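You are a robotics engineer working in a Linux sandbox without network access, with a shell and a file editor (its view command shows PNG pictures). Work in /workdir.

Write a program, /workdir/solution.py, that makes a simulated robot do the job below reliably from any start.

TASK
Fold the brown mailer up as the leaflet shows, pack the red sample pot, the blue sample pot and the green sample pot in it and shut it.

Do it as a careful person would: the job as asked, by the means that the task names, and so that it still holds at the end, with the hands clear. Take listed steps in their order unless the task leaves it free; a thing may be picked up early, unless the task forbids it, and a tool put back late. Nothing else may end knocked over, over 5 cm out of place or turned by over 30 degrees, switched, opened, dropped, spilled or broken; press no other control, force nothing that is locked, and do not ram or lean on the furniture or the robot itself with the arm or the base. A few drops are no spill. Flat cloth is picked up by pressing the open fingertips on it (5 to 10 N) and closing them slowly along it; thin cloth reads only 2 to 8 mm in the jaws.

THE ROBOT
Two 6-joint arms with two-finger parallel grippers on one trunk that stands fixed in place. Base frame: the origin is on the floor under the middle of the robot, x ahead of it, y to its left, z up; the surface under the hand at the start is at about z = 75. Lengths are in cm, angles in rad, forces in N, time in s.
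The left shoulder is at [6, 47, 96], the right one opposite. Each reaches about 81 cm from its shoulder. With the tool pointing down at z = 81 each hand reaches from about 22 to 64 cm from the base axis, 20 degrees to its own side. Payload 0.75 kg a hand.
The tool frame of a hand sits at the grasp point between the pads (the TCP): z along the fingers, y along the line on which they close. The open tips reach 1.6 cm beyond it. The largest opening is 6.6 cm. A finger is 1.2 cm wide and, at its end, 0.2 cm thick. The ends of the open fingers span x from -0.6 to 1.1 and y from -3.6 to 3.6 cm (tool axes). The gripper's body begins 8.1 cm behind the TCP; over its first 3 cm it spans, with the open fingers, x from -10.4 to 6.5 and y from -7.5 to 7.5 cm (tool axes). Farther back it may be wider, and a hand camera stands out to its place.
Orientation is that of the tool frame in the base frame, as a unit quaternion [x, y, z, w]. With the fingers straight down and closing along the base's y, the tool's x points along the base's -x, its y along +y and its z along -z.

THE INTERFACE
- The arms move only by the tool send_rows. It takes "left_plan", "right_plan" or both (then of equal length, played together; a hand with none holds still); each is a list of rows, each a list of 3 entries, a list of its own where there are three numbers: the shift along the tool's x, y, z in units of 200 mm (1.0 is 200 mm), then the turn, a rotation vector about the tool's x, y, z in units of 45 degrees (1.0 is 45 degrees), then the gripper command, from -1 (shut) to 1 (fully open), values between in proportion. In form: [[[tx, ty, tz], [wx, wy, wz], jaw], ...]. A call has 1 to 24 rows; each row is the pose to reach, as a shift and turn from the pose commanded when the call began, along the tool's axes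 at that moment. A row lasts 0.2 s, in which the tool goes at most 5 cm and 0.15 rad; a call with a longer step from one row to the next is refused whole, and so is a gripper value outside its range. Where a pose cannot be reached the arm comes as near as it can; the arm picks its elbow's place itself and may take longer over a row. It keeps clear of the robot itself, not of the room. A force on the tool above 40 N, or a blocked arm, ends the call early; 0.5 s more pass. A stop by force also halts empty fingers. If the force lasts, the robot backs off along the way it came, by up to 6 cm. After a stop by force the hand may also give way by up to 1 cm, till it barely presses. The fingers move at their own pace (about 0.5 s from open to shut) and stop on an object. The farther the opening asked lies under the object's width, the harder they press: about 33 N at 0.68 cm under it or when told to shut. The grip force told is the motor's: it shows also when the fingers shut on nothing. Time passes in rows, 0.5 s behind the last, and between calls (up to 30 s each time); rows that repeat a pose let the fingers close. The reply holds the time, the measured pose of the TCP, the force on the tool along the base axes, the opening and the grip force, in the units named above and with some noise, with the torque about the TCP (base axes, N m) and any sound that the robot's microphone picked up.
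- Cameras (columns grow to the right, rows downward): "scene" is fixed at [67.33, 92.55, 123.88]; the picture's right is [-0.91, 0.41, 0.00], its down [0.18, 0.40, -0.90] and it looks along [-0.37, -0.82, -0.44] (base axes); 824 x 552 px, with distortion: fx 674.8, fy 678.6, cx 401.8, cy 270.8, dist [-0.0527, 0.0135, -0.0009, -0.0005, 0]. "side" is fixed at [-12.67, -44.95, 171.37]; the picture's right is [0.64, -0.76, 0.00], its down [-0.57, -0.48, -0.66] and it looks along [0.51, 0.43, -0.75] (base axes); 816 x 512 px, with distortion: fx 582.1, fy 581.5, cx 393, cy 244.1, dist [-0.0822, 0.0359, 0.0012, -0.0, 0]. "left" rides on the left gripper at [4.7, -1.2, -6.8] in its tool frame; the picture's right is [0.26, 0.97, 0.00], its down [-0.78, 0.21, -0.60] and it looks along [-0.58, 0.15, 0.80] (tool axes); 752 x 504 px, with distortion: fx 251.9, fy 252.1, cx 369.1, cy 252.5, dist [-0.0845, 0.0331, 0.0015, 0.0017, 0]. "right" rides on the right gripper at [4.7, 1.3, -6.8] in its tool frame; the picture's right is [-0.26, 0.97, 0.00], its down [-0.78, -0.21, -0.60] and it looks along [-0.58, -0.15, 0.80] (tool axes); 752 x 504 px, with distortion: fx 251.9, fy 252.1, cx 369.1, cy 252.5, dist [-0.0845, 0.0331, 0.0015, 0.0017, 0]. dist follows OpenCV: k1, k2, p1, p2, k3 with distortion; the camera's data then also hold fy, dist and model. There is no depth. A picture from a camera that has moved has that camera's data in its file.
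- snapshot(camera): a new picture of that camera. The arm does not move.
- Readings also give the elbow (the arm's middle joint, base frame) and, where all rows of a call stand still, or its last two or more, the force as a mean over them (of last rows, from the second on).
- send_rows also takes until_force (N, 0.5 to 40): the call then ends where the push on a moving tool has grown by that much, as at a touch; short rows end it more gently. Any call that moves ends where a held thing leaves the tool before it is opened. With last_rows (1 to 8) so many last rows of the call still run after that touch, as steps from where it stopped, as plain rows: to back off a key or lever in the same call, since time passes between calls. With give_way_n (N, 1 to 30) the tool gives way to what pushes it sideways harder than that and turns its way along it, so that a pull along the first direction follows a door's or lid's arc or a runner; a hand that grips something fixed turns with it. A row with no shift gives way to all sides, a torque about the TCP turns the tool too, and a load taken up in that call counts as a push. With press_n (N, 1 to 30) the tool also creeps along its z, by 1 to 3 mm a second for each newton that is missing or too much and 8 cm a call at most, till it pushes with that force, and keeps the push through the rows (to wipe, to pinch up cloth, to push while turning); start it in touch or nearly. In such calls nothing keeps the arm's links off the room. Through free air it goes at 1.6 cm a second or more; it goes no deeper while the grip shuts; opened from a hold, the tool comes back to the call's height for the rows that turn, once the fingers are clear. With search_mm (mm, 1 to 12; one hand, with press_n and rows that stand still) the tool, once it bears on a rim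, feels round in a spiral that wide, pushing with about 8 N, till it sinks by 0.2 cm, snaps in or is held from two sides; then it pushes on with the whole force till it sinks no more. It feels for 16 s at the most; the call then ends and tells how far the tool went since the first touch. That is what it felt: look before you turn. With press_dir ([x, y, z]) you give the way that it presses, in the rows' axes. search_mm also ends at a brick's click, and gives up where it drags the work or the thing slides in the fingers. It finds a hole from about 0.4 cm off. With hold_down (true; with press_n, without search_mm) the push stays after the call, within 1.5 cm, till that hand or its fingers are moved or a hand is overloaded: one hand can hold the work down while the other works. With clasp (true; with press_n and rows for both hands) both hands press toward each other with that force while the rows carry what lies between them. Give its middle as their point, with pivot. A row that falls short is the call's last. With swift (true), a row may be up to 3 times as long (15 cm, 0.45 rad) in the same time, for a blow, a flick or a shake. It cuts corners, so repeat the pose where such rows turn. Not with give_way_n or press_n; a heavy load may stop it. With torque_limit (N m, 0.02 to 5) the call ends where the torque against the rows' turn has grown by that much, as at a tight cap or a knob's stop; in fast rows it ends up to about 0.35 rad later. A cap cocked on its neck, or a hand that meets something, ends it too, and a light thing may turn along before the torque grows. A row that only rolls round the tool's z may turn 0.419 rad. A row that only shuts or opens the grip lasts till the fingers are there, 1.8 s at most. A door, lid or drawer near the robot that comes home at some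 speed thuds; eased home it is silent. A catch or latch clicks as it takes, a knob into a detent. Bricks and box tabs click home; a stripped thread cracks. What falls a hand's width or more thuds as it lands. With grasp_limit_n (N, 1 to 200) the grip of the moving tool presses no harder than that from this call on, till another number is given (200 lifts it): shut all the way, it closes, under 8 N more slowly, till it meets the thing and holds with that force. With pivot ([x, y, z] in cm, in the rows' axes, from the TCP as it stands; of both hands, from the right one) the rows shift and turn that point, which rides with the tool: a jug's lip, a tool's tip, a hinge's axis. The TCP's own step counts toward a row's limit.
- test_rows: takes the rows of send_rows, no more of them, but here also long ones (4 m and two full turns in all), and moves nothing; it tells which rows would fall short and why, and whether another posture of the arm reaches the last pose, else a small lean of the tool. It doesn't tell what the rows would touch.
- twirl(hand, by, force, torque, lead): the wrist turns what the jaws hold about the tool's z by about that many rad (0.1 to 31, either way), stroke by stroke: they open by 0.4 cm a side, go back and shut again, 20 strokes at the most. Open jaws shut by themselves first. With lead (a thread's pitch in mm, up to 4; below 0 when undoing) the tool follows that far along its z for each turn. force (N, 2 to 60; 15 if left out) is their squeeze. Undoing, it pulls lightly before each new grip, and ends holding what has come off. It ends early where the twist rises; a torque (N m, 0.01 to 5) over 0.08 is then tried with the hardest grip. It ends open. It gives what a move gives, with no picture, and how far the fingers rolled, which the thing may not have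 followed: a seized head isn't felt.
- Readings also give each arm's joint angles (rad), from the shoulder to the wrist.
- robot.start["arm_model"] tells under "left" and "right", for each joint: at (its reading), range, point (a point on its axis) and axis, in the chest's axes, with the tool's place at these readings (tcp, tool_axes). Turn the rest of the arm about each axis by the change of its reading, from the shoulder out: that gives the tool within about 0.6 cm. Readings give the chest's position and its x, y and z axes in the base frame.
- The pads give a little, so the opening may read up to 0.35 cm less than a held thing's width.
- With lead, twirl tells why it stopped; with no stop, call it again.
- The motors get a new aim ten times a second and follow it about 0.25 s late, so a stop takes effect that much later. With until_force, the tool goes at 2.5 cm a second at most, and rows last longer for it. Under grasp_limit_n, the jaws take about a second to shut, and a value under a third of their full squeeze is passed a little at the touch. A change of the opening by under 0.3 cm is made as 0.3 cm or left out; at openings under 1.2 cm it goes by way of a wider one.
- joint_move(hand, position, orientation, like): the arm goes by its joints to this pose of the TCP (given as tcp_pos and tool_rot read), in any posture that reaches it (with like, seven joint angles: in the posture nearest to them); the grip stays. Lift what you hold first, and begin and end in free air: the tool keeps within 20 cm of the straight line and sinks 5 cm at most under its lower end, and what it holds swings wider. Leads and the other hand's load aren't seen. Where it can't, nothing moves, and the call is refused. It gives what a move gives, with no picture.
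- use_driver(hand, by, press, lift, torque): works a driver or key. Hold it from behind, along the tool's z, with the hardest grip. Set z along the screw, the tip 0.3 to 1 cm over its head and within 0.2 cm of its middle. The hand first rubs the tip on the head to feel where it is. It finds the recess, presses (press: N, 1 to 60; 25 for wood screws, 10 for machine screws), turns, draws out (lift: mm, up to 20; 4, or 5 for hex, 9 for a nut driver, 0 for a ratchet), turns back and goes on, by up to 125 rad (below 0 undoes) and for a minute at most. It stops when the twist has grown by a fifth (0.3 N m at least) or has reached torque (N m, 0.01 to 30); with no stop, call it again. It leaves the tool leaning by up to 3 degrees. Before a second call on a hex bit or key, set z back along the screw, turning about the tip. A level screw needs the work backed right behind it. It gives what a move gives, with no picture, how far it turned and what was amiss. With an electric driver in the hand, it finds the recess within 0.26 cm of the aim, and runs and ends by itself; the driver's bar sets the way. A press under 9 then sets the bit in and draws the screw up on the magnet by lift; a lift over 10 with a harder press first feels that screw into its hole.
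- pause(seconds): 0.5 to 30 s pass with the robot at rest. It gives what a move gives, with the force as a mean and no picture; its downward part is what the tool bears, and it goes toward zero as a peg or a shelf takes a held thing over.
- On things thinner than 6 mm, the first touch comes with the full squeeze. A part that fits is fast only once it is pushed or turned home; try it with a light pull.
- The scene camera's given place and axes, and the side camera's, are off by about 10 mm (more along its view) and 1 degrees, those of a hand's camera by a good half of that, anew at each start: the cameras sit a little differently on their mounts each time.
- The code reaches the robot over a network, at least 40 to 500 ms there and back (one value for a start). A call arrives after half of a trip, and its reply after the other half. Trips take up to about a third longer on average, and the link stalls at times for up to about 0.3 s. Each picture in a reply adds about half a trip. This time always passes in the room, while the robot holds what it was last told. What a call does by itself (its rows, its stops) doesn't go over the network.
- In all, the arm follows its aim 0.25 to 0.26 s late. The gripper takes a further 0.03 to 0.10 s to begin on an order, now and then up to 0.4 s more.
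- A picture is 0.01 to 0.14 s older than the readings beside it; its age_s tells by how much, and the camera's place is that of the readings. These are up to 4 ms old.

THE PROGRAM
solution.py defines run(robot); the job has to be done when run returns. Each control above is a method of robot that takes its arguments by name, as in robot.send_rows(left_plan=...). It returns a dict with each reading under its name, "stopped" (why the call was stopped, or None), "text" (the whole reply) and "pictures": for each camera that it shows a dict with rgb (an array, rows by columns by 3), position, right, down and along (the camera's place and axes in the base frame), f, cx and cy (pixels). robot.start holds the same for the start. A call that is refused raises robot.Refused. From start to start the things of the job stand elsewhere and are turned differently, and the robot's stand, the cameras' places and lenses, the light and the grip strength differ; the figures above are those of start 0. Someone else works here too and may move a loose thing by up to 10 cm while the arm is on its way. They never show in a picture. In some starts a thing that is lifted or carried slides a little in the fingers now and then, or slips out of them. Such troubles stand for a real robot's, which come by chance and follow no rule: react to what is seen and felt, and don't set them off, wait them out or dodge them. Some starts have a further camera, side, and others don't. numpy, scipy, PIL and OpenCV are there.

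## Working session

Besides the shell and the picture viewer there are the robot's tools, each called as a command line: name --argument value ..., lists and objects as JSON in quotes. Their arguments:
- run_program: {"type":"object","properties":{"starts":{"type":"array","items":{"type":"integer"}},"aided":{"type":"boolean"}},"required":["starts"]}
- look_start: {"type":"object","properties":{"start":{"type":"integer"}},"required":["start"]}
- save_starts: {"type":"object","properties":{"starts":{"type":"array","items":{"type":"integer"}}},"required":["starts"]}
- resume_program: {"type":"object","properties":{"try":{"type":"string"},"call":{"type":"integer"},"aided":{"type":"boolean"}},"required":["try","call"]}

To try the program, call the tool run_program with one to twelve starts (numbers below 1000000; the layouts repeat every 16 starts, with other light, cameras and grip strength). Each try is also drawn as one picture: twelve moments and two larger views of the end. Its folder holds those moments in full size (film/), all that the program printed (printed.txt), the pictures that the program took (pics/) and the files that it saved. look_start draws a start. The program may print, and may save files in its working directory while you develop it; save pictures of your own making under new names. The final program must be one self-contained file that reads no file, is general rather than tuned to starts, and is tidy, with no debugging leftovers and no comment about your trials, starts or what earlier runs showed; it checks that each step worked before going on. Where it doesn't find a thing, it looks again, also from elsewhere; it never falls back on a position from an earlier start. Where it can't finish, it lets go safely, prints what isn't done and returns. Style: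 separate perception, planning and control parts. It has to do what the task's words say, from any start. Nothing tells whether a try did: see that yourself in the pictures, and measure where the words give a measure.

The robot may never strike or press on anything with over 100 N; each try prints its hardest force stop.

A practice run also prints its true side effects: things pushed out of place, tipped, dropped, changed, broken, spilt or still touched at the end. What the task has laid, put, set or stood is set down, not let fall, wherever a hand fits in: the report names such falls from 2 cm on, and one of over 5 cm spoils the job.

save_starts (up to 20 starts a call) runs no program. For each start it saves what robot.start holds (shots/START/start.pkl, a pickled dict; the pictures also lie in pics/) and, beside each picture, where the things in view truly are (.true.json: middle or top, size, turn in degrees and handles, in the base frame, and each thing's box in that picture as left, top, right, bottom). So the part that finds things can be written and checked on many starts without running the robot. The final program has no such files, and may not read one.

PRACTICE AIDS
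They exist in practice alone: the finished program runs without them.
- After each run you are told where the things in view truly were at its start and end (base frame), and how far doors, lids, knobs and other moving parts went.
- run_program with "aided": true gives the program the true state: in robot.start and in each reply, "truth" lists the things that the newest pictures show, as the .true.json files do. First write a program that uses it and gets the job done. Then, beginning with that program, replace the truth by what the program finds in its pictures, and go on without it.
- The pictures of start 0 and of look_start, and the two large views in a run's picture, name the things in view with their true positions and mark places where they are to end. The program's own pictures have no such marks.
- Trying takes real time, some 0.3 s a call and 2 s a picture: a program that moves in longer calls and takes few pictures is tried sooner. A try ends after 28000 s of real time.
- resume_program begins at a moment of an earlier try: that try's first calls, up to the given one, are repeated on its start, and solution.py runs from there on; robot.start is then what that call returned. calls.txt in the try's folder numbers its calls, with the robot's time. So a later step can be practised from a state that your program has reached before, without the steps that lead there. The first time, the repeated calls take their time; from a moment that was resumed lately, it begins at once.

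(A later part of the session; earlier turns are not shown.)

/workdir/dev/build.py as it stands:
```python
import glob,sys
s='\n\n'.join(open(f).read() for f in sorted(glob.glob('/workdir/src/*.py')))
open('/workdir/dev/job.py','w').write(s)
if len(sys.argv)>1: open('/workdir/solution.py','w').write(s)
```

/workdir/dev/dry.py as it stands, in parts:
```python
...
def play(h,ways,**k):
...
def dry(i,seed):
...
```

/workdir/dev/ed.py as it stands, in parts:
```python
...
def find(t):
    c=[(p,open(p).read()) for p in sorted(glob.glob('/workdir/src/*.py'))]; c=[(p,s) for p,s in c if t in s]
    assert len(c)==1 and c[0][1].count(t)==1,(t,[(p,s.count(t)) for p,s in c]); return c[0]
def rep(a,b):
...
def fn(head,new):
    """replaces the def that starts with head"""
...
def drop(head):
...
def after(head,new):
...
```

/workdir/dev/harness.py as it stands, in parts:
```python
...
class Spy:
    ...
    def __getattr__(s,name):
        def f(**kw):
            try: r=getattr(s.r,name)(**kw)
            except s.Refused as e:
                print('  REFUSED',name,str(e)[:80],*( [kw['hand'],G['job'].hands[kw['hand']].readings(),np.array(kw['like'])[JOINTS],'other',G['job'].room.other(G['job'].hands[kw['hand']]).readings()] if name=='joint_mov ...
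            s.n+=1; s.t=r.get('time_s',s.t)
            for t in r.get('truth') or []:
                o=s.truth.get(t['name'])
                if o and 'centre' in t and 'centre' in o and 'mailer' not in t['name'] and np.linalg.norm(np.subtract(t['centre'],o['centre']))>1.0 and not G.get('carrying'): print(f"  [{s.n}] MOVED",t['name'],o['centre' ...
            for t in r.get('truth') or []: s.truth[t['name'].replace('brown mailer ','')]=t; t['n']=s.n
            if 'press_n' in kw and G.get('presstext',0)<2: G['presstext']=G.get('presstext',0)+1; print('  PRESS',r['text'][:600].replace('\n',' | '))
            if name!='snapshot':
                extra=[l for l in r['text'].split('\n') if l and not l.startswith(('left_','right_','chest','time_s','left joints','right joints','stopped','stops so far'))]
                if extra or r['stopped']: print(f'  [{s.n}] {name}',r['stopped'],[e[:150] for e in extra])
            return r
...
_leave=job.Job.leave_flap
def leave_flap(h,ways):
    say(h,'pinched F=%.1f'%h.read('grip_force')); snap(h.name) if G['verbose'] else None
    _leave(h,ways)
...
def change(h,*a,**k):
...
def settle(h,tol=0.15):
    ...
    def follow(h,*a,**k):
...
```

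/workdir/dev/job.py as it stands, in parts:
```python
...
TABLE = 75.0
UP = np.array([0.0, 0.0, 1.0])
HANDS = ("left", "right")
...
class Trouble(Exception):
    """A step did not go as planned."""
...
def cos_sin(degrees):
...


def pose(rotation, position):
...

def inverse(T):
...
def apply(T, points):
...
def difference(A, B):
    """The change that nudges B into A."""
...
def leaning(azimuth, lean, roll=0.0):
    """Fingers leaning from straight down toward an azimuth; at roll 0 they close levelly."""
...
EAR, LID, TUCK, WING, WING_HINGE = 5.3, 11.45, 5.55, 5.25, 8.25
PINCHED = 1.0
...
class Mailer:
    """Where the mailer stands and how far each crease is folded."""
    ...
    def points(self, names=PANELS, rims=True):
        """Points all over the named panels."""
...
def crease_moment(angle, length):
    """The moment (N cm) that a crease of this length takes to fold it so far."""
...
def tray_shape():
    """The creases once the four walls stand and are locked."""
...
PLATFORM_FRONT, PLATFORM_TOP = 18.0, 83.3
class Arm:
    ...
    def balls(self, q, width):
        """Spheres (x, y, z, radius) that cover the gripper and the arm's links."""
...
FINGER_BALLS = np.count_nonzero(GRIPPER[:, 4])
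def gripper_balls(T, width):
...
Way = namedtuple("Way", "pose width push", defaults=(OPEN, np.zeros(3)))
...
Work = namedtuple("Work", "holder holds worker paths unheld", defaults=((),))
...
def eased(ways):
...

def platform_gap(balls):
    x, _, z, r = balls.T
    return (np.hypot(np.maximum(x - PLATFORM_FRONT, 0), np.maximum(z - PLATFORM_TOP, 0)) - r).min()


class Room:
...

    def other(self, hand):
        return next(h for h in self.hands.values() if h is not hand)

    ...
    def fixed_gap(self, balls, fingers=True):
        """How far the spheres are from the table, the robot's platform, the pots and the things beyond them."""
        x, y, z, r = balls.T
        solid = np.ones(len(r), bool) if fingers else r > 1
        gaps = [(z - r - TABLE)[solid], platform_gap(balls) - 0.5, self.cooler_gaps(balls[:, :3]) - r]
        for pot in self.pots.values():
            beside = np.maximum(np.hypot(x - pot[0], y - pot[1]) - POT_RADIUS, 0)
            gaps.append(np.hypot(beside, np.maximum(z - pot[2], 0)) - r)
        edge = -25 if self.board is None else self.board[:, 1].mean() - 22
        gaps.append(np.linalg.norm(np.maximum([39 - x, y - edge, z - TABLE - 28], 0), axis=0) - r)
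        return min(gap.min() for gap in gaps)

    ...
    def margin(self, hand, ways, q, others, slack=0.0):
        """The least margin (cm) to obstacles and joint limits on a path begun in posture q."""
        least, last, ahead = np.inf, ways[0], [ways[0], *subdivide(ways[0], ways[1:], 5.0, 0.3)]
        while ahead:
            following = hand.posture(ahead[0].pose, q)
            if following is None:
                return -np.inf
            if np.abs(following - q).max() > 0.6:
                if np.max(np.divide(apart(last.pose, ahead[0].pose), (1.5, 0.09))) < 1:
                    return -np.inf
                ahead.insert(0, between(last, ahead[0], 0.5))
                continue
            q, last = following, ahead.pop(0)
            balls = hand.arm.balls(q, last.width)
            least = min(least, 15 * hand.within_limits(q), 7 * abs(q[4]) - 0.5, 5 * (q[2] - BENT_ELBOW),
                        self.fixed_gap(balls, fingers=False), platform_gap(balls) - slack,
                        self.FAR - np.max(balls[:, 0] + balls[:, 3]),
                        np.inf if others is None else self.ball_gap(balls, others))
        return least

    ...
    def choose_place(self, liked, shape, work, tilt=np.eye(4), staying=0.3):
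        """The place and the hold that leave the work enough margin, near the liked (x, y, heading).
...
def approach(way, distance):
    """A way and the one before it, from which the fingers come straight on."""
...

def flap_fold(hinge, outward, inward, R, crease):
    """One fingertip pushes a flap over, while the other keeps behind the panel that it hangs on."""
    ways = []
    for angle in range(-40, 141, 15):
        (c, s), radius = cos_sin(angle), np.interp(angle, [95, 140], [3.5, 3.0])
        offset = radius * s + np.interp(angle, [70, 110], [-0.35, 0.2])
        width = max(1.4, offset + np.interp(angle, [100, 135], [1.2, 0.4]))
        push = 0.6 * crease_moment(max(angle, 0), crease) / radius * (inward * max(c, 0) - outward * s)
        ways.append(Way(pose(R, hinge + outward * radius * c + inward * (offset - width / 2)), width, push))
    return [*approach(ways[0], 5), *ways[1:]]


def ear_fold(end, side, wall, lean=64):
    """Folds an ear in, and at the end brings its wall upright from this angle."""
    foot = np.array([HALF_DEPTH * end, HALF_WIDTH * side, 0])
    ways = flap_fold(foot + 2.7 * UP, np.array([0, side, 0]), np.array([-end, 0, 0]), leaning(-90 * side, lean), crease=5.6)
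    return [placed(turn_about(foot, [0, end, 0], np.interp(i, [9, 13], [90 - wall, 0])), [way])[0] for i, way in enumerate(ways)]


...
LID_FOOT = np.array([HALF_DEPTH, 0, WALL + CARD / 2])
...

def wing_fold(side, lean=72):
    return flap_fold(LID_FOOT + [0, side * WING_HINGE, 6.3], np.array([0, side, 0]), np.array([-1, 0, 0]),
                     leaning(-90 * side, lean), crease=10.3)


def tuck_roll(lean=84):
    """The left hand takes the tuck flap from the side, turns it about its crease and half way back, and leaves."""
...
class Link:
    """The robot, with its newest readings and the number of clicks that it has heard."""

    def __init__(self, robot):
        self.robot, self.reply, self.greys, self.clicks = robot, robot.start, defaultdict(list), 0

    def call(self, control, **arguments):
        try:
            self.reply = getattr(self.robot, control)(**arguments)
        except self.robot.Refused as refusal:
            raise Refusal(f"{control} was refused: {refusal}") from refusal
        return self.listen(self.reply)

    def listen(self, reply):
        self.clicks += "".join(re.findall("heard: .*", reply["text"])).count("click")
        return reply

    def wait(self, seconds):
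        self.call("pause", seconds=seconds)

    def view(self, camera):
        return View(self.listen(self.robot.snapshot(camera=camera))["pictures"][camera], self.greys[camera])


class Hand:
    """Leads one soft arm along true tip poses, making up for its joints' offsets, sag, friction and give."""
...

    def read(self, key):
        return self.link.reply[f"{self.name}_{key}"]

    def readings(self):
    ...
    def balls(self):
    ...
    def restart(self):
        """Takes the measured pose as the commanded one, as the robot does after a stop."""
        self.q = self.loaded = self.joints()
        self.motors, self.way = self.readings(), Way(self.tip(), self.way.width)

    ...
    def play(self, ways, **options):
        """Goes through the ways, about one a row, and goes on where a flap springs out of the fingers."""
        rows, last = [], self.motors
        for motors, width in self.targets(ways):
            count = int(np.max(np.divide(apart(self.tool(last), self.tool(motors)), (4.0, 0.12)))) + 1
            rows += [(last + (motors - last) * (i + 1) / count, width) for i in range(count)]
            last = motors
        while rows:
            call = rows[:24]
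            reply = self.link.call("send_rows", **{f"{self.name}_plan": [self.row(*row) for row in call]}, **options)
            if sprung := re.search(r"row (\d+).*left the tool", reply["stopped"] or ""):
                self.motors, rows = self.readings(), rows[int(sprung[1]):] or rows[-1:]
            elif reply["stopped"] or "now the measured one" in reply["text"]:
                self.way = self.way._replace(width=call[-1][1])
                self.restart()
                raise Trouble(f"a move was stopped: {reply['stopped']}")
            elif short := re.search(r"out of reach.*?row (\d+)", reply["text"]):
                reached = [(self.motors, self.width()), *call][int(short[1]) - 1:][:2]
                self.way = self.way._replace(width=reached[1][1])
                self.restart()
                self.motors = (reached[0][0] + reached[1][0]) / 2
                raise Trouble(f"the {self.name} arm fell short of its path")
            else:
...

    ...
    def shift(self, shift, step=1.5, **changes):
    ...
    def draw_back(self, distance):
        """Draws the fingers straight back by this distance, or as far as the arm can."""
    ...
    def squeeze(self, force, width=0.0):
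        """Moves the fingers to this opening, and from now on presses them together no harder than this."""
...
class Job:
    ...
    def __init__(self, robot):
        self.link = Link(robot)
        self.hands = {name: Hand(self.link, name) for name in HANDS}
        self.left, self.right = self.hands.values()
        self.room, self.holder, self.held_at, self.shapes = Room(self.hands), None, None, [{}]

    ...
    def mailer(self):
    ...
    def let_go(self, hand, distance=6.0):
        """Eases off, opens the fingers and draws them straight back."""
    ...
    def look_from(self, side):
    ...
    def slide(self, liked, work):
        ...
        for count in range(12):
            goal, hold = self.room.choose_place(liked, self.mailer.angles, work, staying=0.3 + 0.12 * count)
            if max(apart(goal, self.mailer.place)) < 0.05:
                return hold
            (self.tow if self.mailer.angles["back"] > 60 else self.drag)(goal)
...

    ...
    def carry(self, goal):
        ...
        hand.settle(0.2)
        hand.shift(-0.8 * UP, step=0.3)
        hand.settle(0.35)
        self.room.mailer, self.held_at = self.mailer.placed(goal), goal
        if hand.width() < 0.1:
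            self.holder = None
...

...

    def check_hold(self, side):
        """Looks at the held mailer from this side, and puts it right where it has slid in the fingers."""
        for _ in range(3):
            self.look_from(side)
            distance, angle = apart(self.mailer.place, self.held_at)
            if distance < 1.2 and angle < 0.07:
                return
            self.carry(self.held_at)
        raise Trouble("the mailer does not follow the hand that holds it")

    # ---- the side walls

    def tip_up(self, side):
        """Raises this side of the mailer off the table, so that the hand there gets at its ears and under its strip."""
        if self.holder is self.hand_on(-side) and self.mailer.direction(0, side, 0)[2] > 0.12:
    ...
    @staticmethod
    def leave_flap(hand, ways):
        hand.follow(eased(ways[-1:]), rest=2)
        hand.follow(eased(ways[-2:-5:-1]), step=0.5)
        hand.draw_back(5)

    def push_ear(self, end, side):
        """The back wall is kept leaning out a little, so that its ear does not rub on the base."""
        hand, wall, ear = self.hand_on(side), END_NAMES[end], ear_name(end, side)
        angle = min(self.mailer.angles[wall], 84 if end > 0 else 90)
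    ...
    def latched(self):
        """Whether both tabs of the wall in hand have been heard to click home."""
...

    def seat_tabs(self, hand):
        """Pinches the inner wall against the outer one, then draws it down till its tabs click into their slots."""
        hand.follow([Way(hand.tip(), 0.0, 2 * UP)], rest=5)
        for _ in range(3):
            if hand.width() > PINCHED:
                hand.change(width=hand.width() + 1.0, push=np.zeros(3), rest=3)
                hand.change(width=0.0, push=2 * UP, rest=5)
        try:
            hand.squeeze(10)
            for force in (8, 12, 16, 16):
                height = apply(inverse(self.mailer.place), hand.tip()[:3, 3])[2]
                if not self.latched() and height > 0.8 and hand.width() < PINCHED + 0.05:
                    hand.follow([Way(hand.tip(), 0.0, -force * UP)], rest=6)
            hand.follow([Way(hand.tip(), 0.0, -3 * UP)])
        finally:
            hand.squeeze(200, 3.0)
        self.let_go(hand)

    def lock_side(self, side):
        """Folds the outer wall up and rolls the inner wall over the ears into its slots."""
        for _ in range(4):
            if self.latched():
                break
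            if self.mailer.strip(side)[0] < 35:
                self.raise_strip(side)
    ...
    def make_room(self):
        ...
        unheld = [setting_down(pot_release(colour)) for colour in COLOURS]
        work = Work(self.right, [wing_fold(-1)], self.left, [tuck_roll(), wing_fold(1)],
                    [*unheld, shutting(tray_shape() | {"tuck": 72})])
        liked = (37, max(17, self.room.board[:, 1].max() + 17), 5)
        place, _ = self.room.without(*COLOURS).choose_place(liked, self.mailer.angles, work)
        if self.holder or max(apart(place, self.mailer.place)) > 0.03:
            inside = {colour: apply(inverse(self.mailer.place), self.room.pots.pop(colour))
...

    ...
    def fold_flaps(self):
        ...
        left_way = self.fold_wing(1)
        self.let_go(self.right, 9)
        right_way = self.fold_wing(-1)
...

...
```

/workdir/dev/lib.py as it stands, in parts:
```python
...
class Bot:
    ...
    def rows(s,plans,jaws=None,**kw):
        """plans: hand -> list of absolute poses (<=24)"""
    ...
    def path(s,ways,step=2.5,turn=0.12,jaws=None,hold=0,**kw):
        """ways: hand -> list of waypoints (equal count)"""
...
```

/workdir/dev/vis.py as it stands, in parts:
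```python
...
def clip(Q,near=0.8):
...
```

```bash
cd /workdir; cut -d'|' -f1 runs/076_start80/trace.txt | awk '$1>=652 && $1<=700' | cut -c1-100; grep -E "^(659|66[0-4]) " runs/076_start80/calls.txt; echo; cut -d'|' -f1 runs/076_start94/trace.txt | awk '$1>=830 && $1<=900' | grep -v "settle" | cut -c1-100; for r in runs/07[3-6]*; do grep -h -o 'grip F=[0-9]*' $r/log.txt 2>/dev/null | cut -d= -f2 | sort -n | tail -1; done | sort -n | uniq -c
```

```text
652 settle<put_pot r [2.3 -30.4 2.5] e[-0.0 0.1 0.1] p[0 0 0] w3.65 F33 f[-2 -3 1] 
653 put_pot<pack r [2.3 -30.4 1.6] e[-0.0 0.1 -0.1] p[0 0 0] w3.65 F33 f[1 1 3] 
654 put_pot<pack r [2.4 -30.3 1.5] e[-0.1 -0.0 -0.1] p[0 0 0] w4.64 F0 f[0 1 2] 
655 put_pot<pack r [2.3 -30.5 8.2] e[-0.0 0.2 0.2] p[0 0 0] w4.64 F0 f[-0 -2 -4] 
657 travel<park r [2.3 -30.4 8.4] e[0.0 0.1 -0.0] p[0 0 0] w6.59 F0 f[-1 -2 -4] 
659 travel<take_pot l [-10.6 24.7 23.9] e[0.2 0.0 0.1] p[0 0 0] w5.59 F0 f[-1 1 0] 
664 settle<take_pot l [-2.0 -30.5 6.7] e[0.1 -0.2 0.8] p[0 0 0] w5.59 F0 f[4 -10 -3] 
665 settle<take_pot l [-2.0 -30.8 8.4] e[0.1 0.1 -0.8] p[0 0 0] w5.59 F0 f[4 -9 -3] 
666 settle<take_pot l [-1.9 -30.9 8.5] e[-0.1 0.2 -0.9] p[0 0 0] w5.59 F0 f[-4 9 0] 
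667 settle<take_pot l [-2.0 -30.7 7.8] e[0.0 0.1 -0.2] p[0 0 0] w5.59 F0 f[-0 1 2] 
670 settle<take_pot l [-3.8 -30.6 6.6] e[0.1 -0.2 1.0] p[0 0 0] w5.59 F0 f[4 -10 -2] 
671 settle<take_pot l [-3.8 -31.0 8.4] e[0.0 0.2 -0.8] p[0 0 0] w5.59 F0 f[4 -10 -2] 
672 settle<take_pot l [-3.8 -31.1 8.6] e[0.0 0.2 -1.0] p[0 0 0] w5.59 F0 f[-3 5 0] 
673 settle<take_pot l [-3.7 -30.9 7.8] e[-0.1 0.0 -0.2] p[0 0 0] w5.59 F0 f[-2 8 1] 
675 take_pot<pack l [-3.7 -30.9 1.9] e[-0.0 0.2 -0.3] p[0 0 0] w5.59 F0 f[1 -1 2] 
676 settle<take_pot l [-3.7 -30.9 1.8] e[0.0 0.1 -0.2] p[0 0 0] w5.59 F0 f[0 -0 2] 
677 settle<take_pot l [-3.6 -30.7 1.6] e[-0.1 -0.1 0.0] p[0 0 0] w5.59 F0 f[0 0 3] 
678 settle<take_pot l [-3.7 -30.7 1.5] e[-0.0 -0.1 0.1] p[0 0 0] w5.59 F0 f[2 -1 2] 
679 grip<take_pot l [-3.7 -30.7 1.6] e[-0.1 -0.0 0.0] p[0 0 0] w3.63 F33 f[-3 6 3] 
680 put_pot<pack l [-3.8 -30.6 8.7] e[0.0 -0.2 0.9] p[0 0 0] w3.63 F33 f[1 -1 -5] 
681 put_pot<pack l [2.4 -3.3 9.5] e[-0.0 0.1 0.1] p[0 0 0] w3.63 F33 f[2 -4 -5] 
683 put_pot<pack l [2.6 -3.2 3.2] e[-0.2 0.0 -0.3] p[0 0 0] w3.63 F32 f[1 -1 3] 
684 settle<put_pot l [2.5 -3.2 3.1] e[-0.1 -0.0 -0.2] p[0 0 0] w3.63 F33 f[1 -1 2] 
685 settle<put_pot l [2.6 -3.2 3.1] e[-0.2 -0.0 -0.2] p[0 0 0] w3.63 F33 f[1 -2 2] 
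686 settle<put_pot l [2.4 -3.2 2.9] e[-0.0 -0.0 -0.0] p[0 0 0] w3.63 F33 f[-1 0 2] 
687 put_pot<pack l [2.6 -3.3 2.1] e[-0.2 0.1 -0.3] p[0 0 0] w3.63 F34 f[-2 1 8] 
688 put_pot<pack l [2.6 -3.3 2.1] e[-0.2 0.1 -0.4] p[0 0 0] w4.62 F0 f[0 -0 1] 
689 put_pot<pack l [2.4 -3.2 8.5] e[-0.0 0.0 0.3] p[0 0 0] w4.62 F0 f[0 -1 -5] 
691  l [2.5 -3.3 8.6] e[-0.1 0.1 0.1] p[0 0 0] w4.62 F0 f[1 -1 -5] 
692 travel<begin l [2.5 -3.3 8.7] e[-0.1 0.1 0.0] p[0 0 0] w3.51 F0 f[2 -2 -4] 
696 reach<take_hold l [-5.8 5.3 3.5] e[-0.1 -0.0 -0.0] p[0 0 0] w3.51 F0 f[2 0 4] 
697 grip<take_hold l [-5.9 5.3 3.5] e[-0.0 0.0 0.0] p[0 0 0] w0.17 F33 f[-1 2 7] 
698 carry<put_down l [-5.9 6.7 4.1] e[-0.0 0.1 0.1] p[0 0 0] w0.17 F33 f[5 -3 -5] 
699 carry<put_down l [-6.0 6.8 3.5] e[0.1 -0.1 -0.1] p[0 0 0] w0.17 F33 f[-2 2 9] 
700 let_go<put_down l [-5.9 5.4 3.5] e[-0.1 0.0 -0.0] p[0 0 0] w0.17 F33 f[4 -2 -4] 
659 1197.0 s send_rows
660 1199.1 s joint_move
661 1200.9 s joint_move
662 1201.0 s snapshot
663 1202.5 s joint_move
664 1203.7 s pause

832 put_pot<pack r [-4.5 -15.8 2.0] e[-0.0 -0.1 -0.5] p[0 0 0] w3.63 F24 f[0 1 2] 
833 put_pot<pack r [-4.6 -15.7 1.9] e[0.1 -0.2 -0.4] p[0 0 0] w4.64 F0 f[1 2 2] 
834 put_pot<pack r [-4.6 -15.9 8.3] e[0.1 -0.1 0.1] p[0 0 0] w4.64 F0 f[-0 -1 -5] 
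836 travel<park r [-4.6 -15.8 8.4] e[0.1 -0.1 0.1] p[0 0 0] w6.59 F0 f[2 1 -4] 
838 travel<take_pot l [-6.9 30.6 24.4] e[0.2 -0.1 -0.4] p[0 0 0] w5.62 F0 f[2 -1 -0] 
846 travel<park l [-4.5 -15.7 7.7] e[-0.0 0.0 -0.1] p[0 0 0] w6.59 F0 f[1 -1 -2] 
849 travel<take_pot r [-13.7 -35.4 26.3] e[0.1 0.3 -0.3] p[0 0 0] w5.62 F0 f[0 1 -1] 
853 take_pot<pack r [-12.6 -17.1 1.8] e[-0.1 -0.3 -0.2] p[0 0 0] w5.62 F0 f[1 3 2] 
857 grip<take_pot r [-12.7 -17.4 1.5] e[0.0 0.0 0.1] p[0 0 0] w3.63 F24 f[1 3 0] 
858 put_pot<pack r [-12.9 -17.6 2.7] e[0.2 0.2 0.7] p[0 0 0] w3.63 F24 f[-1 -1 -4] 
859 put_pot<pack r [-4.7 -16.1 2.9] e[0.2 0.2 0.5] p[0 0 0] w3.63 F24 f[-7 -11 -0] 
864 put_pot<pack r [-4.4 -15.9 3.1] e[-0.1 -0.1 -0.5] p[0 0 0] w3.63 F24 f[1 2 2] 
867 put_pot<pack r [-4.6 -15.9 1.5] e[0.1 -0.0 -0.1] p[0 0 0] w3.63 F24 f[-1 1 4] 
868 put_pot<pack r [-4.7 -16.0 1.2] e[0.2 0.1 0.2] p[0 0 0] w4.64 F0 f[-4 -6 1] 
869 put_pot<pack r [-4.7 -16.0 8.0] e[0.2 0.1 0.5] p[0 0 0] w4.64 F0 f[-1 -1 -4] 
871 travel<park r [-4.7 -16.0 8.0] e[0.2 0.0 0.4] p[0 0 0] w6.59 F0 f[2 4 -2] 
873 travel<take_pot l [-6.9 30.6 24.4] e[0.2 -0.1 -0.4] p[0 0 0] w5.62 F0 f[3 -0 1] 
881 take_pot<pack l [-4.6 -15.6 1.4] e[-0.1 -0.2 0.2] p[0 0 0] w5.62 F0 f[0 -1 1] 
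886 grip<take_pot l [-4.6 -15.9 1.7] e[-0.0 0.1 -0.1] p[0 0 0] w3.63 F24 f[3 -6 -1] 
887 put_pot<pack l [-4.8 -15.6 9.0] e[0.1 -0.2 0.6] p[0 0 0] w3.63 F24 f[-1 2 -4] 
888 put_pot<pack l [2.3 -3.1 9.8] e[0.1 -0.1 -0.1] p[0 0 0] w3.63 F24 f[4 -6 -2] 
892 put_pot<pack l [2.6 -3.2 2.9] e[-0.2 -0.0 0.0] p[0 0 0] w3.63 F24 f[-0 -2 3] 
896 put_pot<pack l [2.4 -3.4 2.0] e[-0.0 0.2 -0.2] p[0 0 0] w3.63 F24 f[-2 1 6] 
897 put_pot<pack l [2.3 -3.4 1.9] e[0.1 0.2 -0.2] p[0 0 0] w4.64 F0 f[-1 1 -0] 
898 put_pot<pack l [2.2 -3.4 8.7] e[0.1 0.2 0.0] p[0 0 0] w4.64 F0 f[-1 1 -3] 
      1 23
      5 25
      1 27
      4 30
      1 31
     10 33
      9 34
```

```bash
cd /workdir; cat > tmp/b2.py <<'E'
import sys; sys.path.insert(0,'/workdir/dev')
from dv import *
np.set_printoptions(precision=2,suppress=True,linewidth=200)
A=tray_shape()
card=Mailer(np.eye(4),A).points(); tree=cKDTree(card[card[:,2]>1])
for h in (6.0,7.0):
 for lean in (85,75,65):
  for d in (1.5,2.5,3.0,3.5):
    T=pose(leaning(90,lean),LID_FOOT+[0,-(WING_HINGE-d),h]); b=gripper_balls(T,0.3)[FINGER_BALLS:]
    g=tree.query(b[:,:3])[0]-b[:,3]; i=g.argmin(); print(h,lean,d,'gap %.1f'%g[i],i+FINGER_BALLS,b[i], 'x axis',T[:3,0])
E
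python3 tmp/b2.py; grep -n "lid_hold" src/*.py; sed -n '/step1 done/,/step2 done/p' runs/076_start80/log.txt | cut -c1-170
```

```text
6.0 85 1.5 gap 2.3 48 [  7.1  -16.88   9.12   2.1 ] x axis [-0.   -0.09 -1.  ]
6.0 85 2.5 gap 1.4 48 [  7.1  -15.88   9.12   2.1 ] x axis [-0.   -0.09 -1.  ]
6.0 85 3.0 gap 1.0 48 [  7.1  -15.38   9.12   2.1 ] x axis [-0.   -0.09 -1.  ]
6.0 85 3.5 gap 0.5 37 [  5.9  -15.73  15.42   1.7 ] x axis [-0.   -0.09 -1.  ]
6.0 75 1.5 gap 2.0 48 [  7.1  -17.3   10.93   2.1 ] x axis [-0.   -0.26 -0.97]
6.0 75 2.5 gap 1.0 48 [  7.1  -16.3   10.93   2.1 ] x axis [-0.   -0.26 -0.97]
6.0 75 3.0 gap 0.6 48 [  7.1  -15.8   10.93   2.1 ] x axis [-0.   -0.26 -0.97]
6.0 75 3.5 gap 0.2 48 [  7.1  -15.3   10.93   2.1 ] x axis [-0.   -0.26 -0.97]
6.0 65 1.5 gap 1.9 48 [  7.1  -17.41  12.79   2.1 ] x axis [-0.   -0.42 -0.91]
6.0 65 2.5 gap 1.0 48 [  7.1  -16.41  12.79   2.1 ] x axis [-0.   -0.42 -0.91]
6.0 65 3.0 gap 0.5 48 [  7.1  -15.91  12.79   2.1 ] x axis [-0.   -0.42 -0.91]
6.0 65 3.5 gap 0.0 48 [  7.1  -15.41  12.79   2.1 ] x axis [-0.   -0.42 -0.91]
7.0 85 1.5 gap 1.8 48 [  7.1  -16.88  10.12   2.1 ] x axis [-0.   -0.09 -1.  ]
7.0 85 2.5 gap 1.0 48 [  7.1  -15.88  10.12   2.1 ] x axis [-0.   -0.09 -1.  ]
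7.0 85 3.0 gap 0.6 48 [  7.1  -15.38  10.12   2.1 ] x axis [-0.   -0.09 -1.  ]
7.0 85 3.5 gap 0.2 48 [  7.1  -14.88  10.12   2.1 ] x axis [-0.   -0.09 -1.  ]
7.0 75 1.5 gap 1.8 48 [  7.1  -17.3   11.93   2.1 ] x axis [-0.   -0.26 -0.97]
7.0 75 2.5 gap 0.9 48 [  7.1  -16.3   11.93   2.1 ] x axis [-0.   -0.26 -0.97]
7.0 75 3.0 gap 0.4 48 [  7.1  -15.8   11.93   2.1 ] x axis [-0.   -0.26 -0.97]
7.0 75 3.5 gap -0.0 48 [  7.1  -15.3   11.93   2.1 ] x axis [-0.   -0.26 -0.97]
7.0 65 1.5 gap 1.9 48 [  7.1  -17.41  13.79   2.1 ] x axis [-0.   -0.42 -0.91]
7.0 65 2.5 gap 1.0 48 [  7.1  -16.41  13.79   2.1 ] x axis [-0.   -0.42 -0.91]
7.0 65 3.0 gap 0.5 48 [  7.1  -15.91  13.79   2.1 ] x axis [-0.   -0.42 -0.91]
7.0 65 3.5 gap 0.1 48 [  7.1  -15.41  13.79   2.1 ] x axis [-0.   -0.42 -0.91]
src/d_plan.py:614:def lid_hold(side, lean=75, height=6.0):
src/f_job.py:243:        holds = [lid_hold(1, lean) for lean in (75, 65, 85)]
src/f_job.py:310:        towing = [lid_hold(1)] if self.mailer.angles["back"] > 60 else []
src/f_job.py:643:            self.reach(self.right, *(placed(self.upright_lid(), lid_hold(-1, lean)) for lean in (75, 65)))
== step1 done: call 62 t=95 cpu=2
  place [35.  28.5 -3.5]
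  PRESS time_s: 109.5 | left_tcp_pos: [38.57, 43.71, 76.95] | left_tool_rot: [-0.022, 1.0, -0.009, 0.019] | left_contact_force: [-10.4, -1.2, 17.4] | left_moment: [0.52, 
  PRESS time_s: 110.6 | left_tcp_pos: [39.19, 43.95, 77.0] | left_tool_rot: [-0.034, 0.999, -0.007, 0.018] | left_contact_force: [-5.2, 0.3, 2.3] | left_moment: [-0.04, -
  [77] look#2 m=1.00 e=212 [ 30.2  29.8 -23.2] z75.2 tilt [ 0.  -0.1]  | TRUE [30.7, 29.5, 75.2] -23.0 tilt0 
  place [35.  28.5 -3.5]
  [91] look#3 m=1.00 e=218 [ 33.9  28.2 -11.6] z75.2 tilt [ 0.  -0.1] front=2 | TRUE [34.4, 28.1, 75.2] -12.0 tilt0 
  place [ 33.88  28.15 -11.6 ]
  [99] look#4 m=1.00 e=212 [ 33.9  27.8 -11.9] z75.2 tilt [ 0.  -0.1] front=3 | TRUE [34.4, 27.8, 75.2] -12.0 tilt0 
  [114] look#5 m=1.00 e=228 [ 34.   27.3 -12.4] z75.2 tilt [ 0.  -0.1] front=3 lbe=50 | TRUE [34.5, 27.4, 75.2] -13.0 tilt0 lbe=50
Trouble: no free way for the left arm.
  !! [115] t=191 raise_wall>swing_wall>reach>begin>travel>route
   TRUE [34.5, 27.4, 75.2] -13.0 tilt0 lbe=50
  [125] look#7 m=1.00 e=241 [ 33.9  27.7 -12.6] z75.2 tilt [ 0.  -0.1] front=5 lbe=51 | TRUE [34.5, 27.4, 75.2] -13.0 tilt0 lbe=50
  place [35.  28.5 -3.5]
  [143] look#8 m=1.00 e=237 [35.6 28.  -5.8] z75.2 tilt [ 0.  -0.1] front=3 lbe=49 | TRUE [36.2, 28.0, 75.2] -6.0 tilt0 lbe=50
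  place [35.62 28.01 -5.82]
  [151] look#9 m=1.00 e=232 [35.5 27.7 -5.8] z75.2 tilt [ 0. -0.] front=3 lbe=49 | TRUE [36.1, 27.7, 75.2] -6.0 tilt0 lbe=50
  [158] grip F=33 l tip [ 8.1 10.2  1.5] err [0.1 0.  0. ] felt [-0. -0. -1.] w 0.19
  [178] look#10 m=1.00 e=226 [35.4 26.8 -5.6] z75.2 tilt [ 0. -0.] back=87 lbe=3 rbe=-3 | TRUE [35.9, 26.9, 75.1] -6.0 tilt0 back=87 lbe=6 rbe=-18
== step2 done: call 179 t=333 cpu=16
```

```bash
cd /workdir; cat > tmp/e1.py <<'E'
import sys; sys.path.insert(0,'/workdir/dev')
from ed import *
# the robot's own guard
fn("def platform_gap(",'''
def platform_gap(balls, slack=0.5):
    """How far the spheres are from the robot's platform; the robot itself keeps the big parts farther off."""
    x, _, z, r = balls.T
    gaps = np.hypot(np.maximum(x - PLATFORM_FRONT, 0), np.maximum(z - PLATFORM_TOP, 0)) - r
    return (gaps - np.where(r > 2.4, max(slack, 2.2), slack)).min()
''')
rep("platform_gap(balls) - 0.5, self.cooler","platform_gap(balls), self.cooler")
rep("platform_gap(balls) - slack,","platform_gap(balls, slack),")
# holds on the lid
fn("def lid_hold(",'''
def lid_hold(side, lean=75, depth=1.5):
    """The hand on this side takes the upright lid between its fingers, this far past the flat wing."""
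    tip = LID_FOOT + [0, side * (WING_HINGE - depth), 6.7 - 0.45 * depth]
    return approach(Way(pose(leaning(-90 * side, lean), tip), 4.0), 7 + depth)
''')
rep("lid_hold(-1, lean)) for lean in (75, 65)))","lid_hold(-1, lean, 3.1)) for lean in (75, 65, 85)))")
rep("self.let_go(self.right, 9)","self.let_go(self.right, 10.5)")
fn("def flap_fold(",'''
def flap_fold(hinge, outward, inward, R, crease, radii, last):
    """One fingertip pushes a flap over to the last angle, while the other keeps behind the panel that it hangs on."""
    ways = []
    for angle in range(-40, last + 1, 15):
        (c, s), radius = cos_sin(angle), np.interp(angle, [95, 140], radii)
        offset = radius * s + np.interp(angle, [70, 110], [-0.35, 0.2])
        width = max(1.4, offset + np.interp(angle, [100, 135], [1.2, 0.4]))
        push = 0.6 * crease_moment(max(angle, 0), crease) / radius * (inward * max(c, 0) - outward * s)
        ways.append(Way(pose(R, hinge + outward * radius * c + inward * (offset - width / 2)), width, push))
    return [*approach(ways[0], 5), *ways[1:]]
''')
rep("ways = flap_fold(foot + 2.7 * UP, np.array([0, side, 0]), np.array([-end, 0, 0]), leaning(-90 * side, lean), crease=5.6)",
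    "ways = flap_fold(foot + 2.7 * UP, np.array([0, side, 0]), np.array([-end, 0, 0]), leaning(-90 * side, lean),\n                     crease=5.6, radii=(3.5, 3.0), last=140)")
fn("def wing_fold(",'''
def wing_fold(side, lean=72):
    """Folds a wing in and ends far over it, where the fingers keep the mailer from turning."""
    return flap_fold(LID_FOOT + [0, side * WING_HINGE, 6.3], np.array([0, side, 0]), np.array([-1, 0, 0]),
                     leaning(-90 * side, lean), crease=10.3, radii=(3.7, 3.9), last=155)
''')
fn("    def leave_flap(",'''
    def leave_flap(hand, ways):
        """Opens the fingers and follows the flap back till it stands free."""
        widest = int(np.argmax([way.width for way in ways]))
        hand.follow(eased(ways[-1:]), rest=2)
        hand.follow(eased(ways[-2:widest - 1:-1]), step=0.5)
        hand.draw_back(5)
''')
rep("work = Work(self.right, [wing_fold(-1)], self.left","work = Work(self.right, [wing_fold(-1) + lid_hold(-1, 72, 3.1)[-1:]], self.left")
rep("choose_place(liked, self.mailer.angles, work)\n        if self.holder or","choose_place(liked, self.mailer.angles, work,\n                                                            staying=0.3 if self.holder else 0.9)\n        if self.holder or")
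# carrying
rep("""        hand.shift(-0.8 * UP, step=0.3)
        hand.settle(0.35)
""","""        hand.shift(-0.8 * UP, step=0.3)
        if goal[2, 3] > TABLE + 0.5:
            hand.settle(0.35)
""")
fn("    def check_hold(",'''
    def check_hold(self, side):
        """Looks at the held mailer from this side, and puts it right where it has slid in the fingers.

        That its back hangs a little lower than its front does no harm."""
        def astray():
            return np.abs(difference(self.mailer.place, self.held_at) / [1.2, 1.2, 1.0, 0.06, 0.15, 0.07]).max()
        self.look_from(side)
        if astray() > 1:
            self.carry(self.held_at)
            self.look_from(side)
        if astray() > 2:
            raise Trouble("the mailer does not follow the hand that holds it")
''')
fn("    def seat_tabs(",'''
    def seat_tabs(self, hand):
        """Pinches the inner wall against the outer one, then draws it down till its tabs click into their slots.

        Where the wall jams on the base, the fingers take it anew lower down."""
        def height():
            return apply(inverse(self.mailer.place), hand.tip()[:3, 3])[2]
        hand.follow([Way(hand.tip(), 0.0, 2 * UP)], rest=5)
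        for _ in range(3):
            if hand.width() > PINCHED:
                hand.follow([Way(hand.tip(), hand.width() + 1.3)], rest=2)
                hand.shift(-np.clip(height() - 1.5, 0, 0.8) * UP, step=0.3, push=-4 * UP)
                hand.change(width=0.0, rest=2)
                hand.follow([Way(hand.tip(), 0.0, 2 * UP)], rest=4)
        try:
            hand.squeeze(10)
            for force in (8, 12, 16, 16):
                if not self.latched() and height() > 0.8 and hand.width() < PINCHED + 0.05:
                    hand.follow([Way(hand.tip(), 0.0, -force * UP)], rest=6)
            hand.follow([Way(hand.tip(), 0.0, -3 * UP)])
        finally:
            hand.squeeze(200, 3.0)
        self.let_go(hand)
''')
# a stop re-bases both arms
rep("""        self.robot, self.reply, self.greys, self.clicks = robot, robot.start, defaultdict(list), 0
""","""        self.robot, self.reply, self.greys, self.clicks = robot, robot.start, defaultdict(list), 0
        self.hands = {name: Hand(self, name) for name in HANDS}
""")
rep('''"""The robot, with its newest readings and the number of clicks that it has heard."""''','''"""The robot, with its hands, its newest readings and the number of clicks that it has heard."""''')
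rep("""from refusal
        return self.listen(self.reply)""","""from refusal
        if self.stopped():
            for hand in self.hands.values():
                hand.motors = hand.readings()
        return self.listen(self.reply)

    def stopped(self):
        \"\"\"Whether the last call ended early; the robot then takes the measured poses as the commanded ones.\"\"\"
        return bool(self.reply["stopped"]) or "now the measured one" in self.reply["text"]""")
rep("self.hands = {name: Hand(self.link, name) for name in HANDS}\n        self.left","self.hands = self.link.hands\n        self.left")
rep("""                self.motors, rows = self.readings(), rows[int(sprung[1]):] or rows[-1:]
            elif reply["stopped"] or "now the measured one" in reply["text"]:""","""                rows, other = rows[int(sprung[1]):] or rows[-1:], self.other()
                other.play([other.way])
            elif self.link.stopped():""")
after("    def read(self, key):",'''
    def other(self):
        return next(hand for hand in self.link.hands.values() if hand is not self)
''')
drop("    def other(self, hand):")
import glob,re
for p in glob.glob('/workdir/src/*.py')+glob.glob('/workdir/dev/dry.py')+glob.glob('/workdir/dev/dv.py'):
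    s=open(p).read(); t=re.sub(r"(?:self|j|job)\.(?:room\.)?other\((\w+)\)",r"\1.other()",s)
    if t!=s: open(p,'w').write(t)
rep('''        """Takes the measured pose as the commanded one, as the robot does after a stop."""''','''        """Takes the measured pose as the commanded one."""''')
E
python3 tmp/e1.py; grep -n "other(" src/*.py dev/dry.py dev/dv.py dev/harness.py | cut -c1-150; sed -i "s/G\['job'\].room.other(G\['job'\].hands\[kw\['hand'\]\])/G['job'].hands[kw['hand']].other()/" dev/harness.py; python3 dev/build.py; cat dev/dry.py
```

```text
src/d_plan.py:138:        others, card = hand.other().balls(), cKDTree(self.mailer.points())
src/d_plan.py:381:        return np.vstack([balls[:FINGER_BALLS], hand.other().balls(), *pots])
src/e_move.py:58:    def other(self):
src/e_move.py:132:                rows, other = rows[int(sprung[1]):] or rows[-1:], self.other()
src/f_job.py:55:        others, best = hand.other().balls(), (None, -0.2, None)
src/f_job.py:370:        self.park(hand.other())
src/f_job.py:414:        hand.insist([*ways, *[Way(ways[-1].pose, width)] * 2], hand.other(), 4)
src/f_job.py:610:            self.park(hand.other())
dev/dry.py:17:    g={'arms':R.ball_gap(b,R.other(h).balls()),'plat':platform_gap(b),'table':(b[:,2]-b[:,3]-TABLE)[b[:,3]>1].min(),'lim':10*h.within_li
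dev/dry.py:82:            for p in paths: why(j.room,h,p,h.other().balls()); print('   -')
dev/harness.py:16:                print('  REFUSED',name,str(e)[:80],*( [kw['hand'],G['job'].hands[kw['hand']].readings(),np.array(kw['like'])[JOINTS]
"""kinematic dry run of the whole job: python3 dev/dry.py seed layouts..."""
import sys,traceback; sys.path.insert(0,'/workdir/tmp')
from p1 import *
import job
S={}
def caller(n=2):
    f=sys._getframe(n); out=[]
    while f and len(out)<3:
        if f.f_code.co_filename.endswith('job.py') and f.f_code.co_name not in('follow','change','shift','play','attempt'): out.append(f.f_code.co_name)
        f=f.f_back
    return '<'.join(out)
def setq(h,q,w=None):
    h.link.reply[h.name+'_joint angles']=list(np.insert(q-h.offsets,2,0))
    if w is not None: h.link.reply[h.name+'_grip_width']=w
def audit(h,q,w):
    j=S['j']; b=h.arm.balls(q,w); R=j.room
    g={'arms':R.ball_gap(b,R.other(h).balls()),'plat':platform_gap(b),'table':(b[:,2]-b[:,3]-TABLE)[b[:,3]>1].min(),'lim':10*h.within_limits(q),'far':72-np.max(b[:,0]+b[:,3])}
    for k,v in g.items():
        if v<0.0:
            key=(k,h.name[0],caller(3)); S['bad'][key]=min(S['bad'].get(key,9),round(float(v),1))
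def play(h,ways,**k):
    st=(h.q,h.loaded,h.way,h.drift); h.targets(ways); h.q,h.loaded,h.way,h.drift=st
    for i,w in enumerate(ways):
        h.aim(w)
        if i%2==0: audit(h,h.q,w.width)
    S['t']+=0.2*len(ways)+0.7
    w=ways[-1].width
    if w<0.05: w=3.7 if 'pot' in caller() else 0.5 if 'wing' in caller() else 0.2
    setq(h,h.q,w)
def jump(h,q):
    S['t']+=2.5; h.q=h.loaded=q; h.way=Way(h.arm.forward(q),h.way.width); setq(h,q)
job.Hand.play=play; job.Hand.jump=jump
def wait(l,s): S['t']+=s
job.Link.wait=wait
job.Hand.touch_down=lambda h,d,f: h.shift(-UP*d,push=-UP*f)
job.Job.view=lambda j,h: None
job.Job.spot_pot=lambda j,v,c,n,h: True
job.Job.mailer_stays=lambda j,h: True
job.find_board=lambda v,p: S['board']
def recog(view,guesses,hinges,freedom):
    m=guesses[0]; c=S['rng']; k=S.pop('err',0.3)
    a=m.angles|{n:m.angles[n]+c.normal()*2 for n in hinges if 'ear' in n or 'outer' in n or 'inner' in n}
    p=nudged(m.place,np.r_[c.normal(size=2)*k,0,0,0,c.normal()*0.04*k])
    return Fit(Mailer(p,a),[],1,200,{})
job.recognise=recog
def calibrate(j):
    for h in j.hands.values(): j.park(h)
    for h in (j.right,j.left):
        options=j.room.viewpoints(h,j.mailer.points()[::20],(-150,50) if h is j.left else (0,130),(0,50),(26,34),80)
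        for q in telling_postures(h,[q for _,q in options],j.mailer.point(4,0,0),5): j.travel(h,q)
        j.park(h)
    for h in j.hands.values(): h.calibrate(np.radians(S['rng'].normal(size=6)*[1.2,0.7,0.7,3,1.5,3]))
    j.room.pots,j.room.board={},None
    j.room.cooler=S['cooler']
    j.view_from(j.left,at_height(66 * np.transpose(cos_sin(np.arange(30, 61, 3))), TAPS_HEIGHT),(-15, 35), (50, 70), (28, 34))
job.Job.calibrate=calibrate
_fp=job.Job.find_pots
def fp(j):
    if not j.room.pots: j.room.pots=dict(S['pots'])
    _fp(j)
job.Job.find_pots=fp
_drag=job.Job.drag
def drag(j,g):
    p=j.mailer.place; _drag(j,g); S['err']=0.04*apart(p,j.mailer.place)[0]+0.1; S['n']+='d'
job.Job.drag=drag
_tow=job.Job.tow
def tow(j,g): _tow(j,g); S['n']+='t'; S['err']=0.2
job.Job.tow=tow
_seat=job.Job.seat_tabs
def seat(j,h):
    _seat(j,h); r=S['rng'].uniform()
    if r<0.55: j.link.clicks+=2
    elif r<0.8: j.shapes=j.shapes[1:]; S['n']+='H'
    else: S['n']+='G'
job.Job.seat_tabs=seat
_begin=job.Job.begin
def begin(j,h,*paths):
    try: return _begin(j,h,*paths)
    except Trouble as e:
        if os.environ.get('WHY') and 'no room' in str(e):
            print('WHY',caller(),xyh(j.mailer.place))
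            for p in paths: why(j.room,h,p,h.other().balls()); print('   -')
        raise
job.Job.begin=begin
if os.environ.get('PL'):
    _cp=job.Room.choose_place
    def cp(r,*a,**k):
        x=_cp(r,*a,**k); print('   place',caller(),xyh(x[0]).round(1),x[1][-1].pose[:3,3].round(1)); return x
    job.Room.choose_place=cp
    _pp=job.Job.put_pot
    def pp(j,h,c,rel,rise): print('   put',c,h.name,rel[:3,3].round(1)); _pp(j,h,c,rel,rise)
    job.Job.put_pot=pp
def dry(i,seed):
    j=mk(i); j.link.reply=dict(j.link.reply); S.update(j=j,cooler=pose(rot_z(np.pi/4),[46.15,52.95,95]) if i==4 else None,bad={},t=0,n='',rng=np.random.default_rng(seed*100+i),pots=dict(j.room.pots),board=j.room.board); j.room.pots={}; j.room.board=None
    out=[]; t0=time.process_time()
    for k,(name,step) in enumerate(j.steps()):
        for count in range(int(os.environ.get('TRIES',3))):
            try:
                if count and j.room.board is not None: j.look(j.left); j.find_pots()
                step(); break
            except Trouble as e:
                tb=traceback.extract_tb(e.__traceback__); out.append(f'  s{k} {e} '+'>'.join(t.name for t in tb[1:-1])+f' at {xyh(j.mailer.place).round(0)}')
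                pickle.dump(j,open(f'/workdir/tmp/dry{i}.pkl','wb')) if len(out)==1 else None
                j.clear_hands()
        else: out.append('  GAVE UP'); break
    print(i,f"t={S['t']:.0f} cpu={time.process_time()-t0:.0f}",S['n'],' '.join(f'{k[0]}/{k[1]}/{k[2]}:{v}' for k,v in S['bad'].items()),*('\n'+o for o in out),flush=True)
if __name__=='__main__':
    for i in map(int,sys.argv[2:]): dry(i,int(sys.argv[1]))
```

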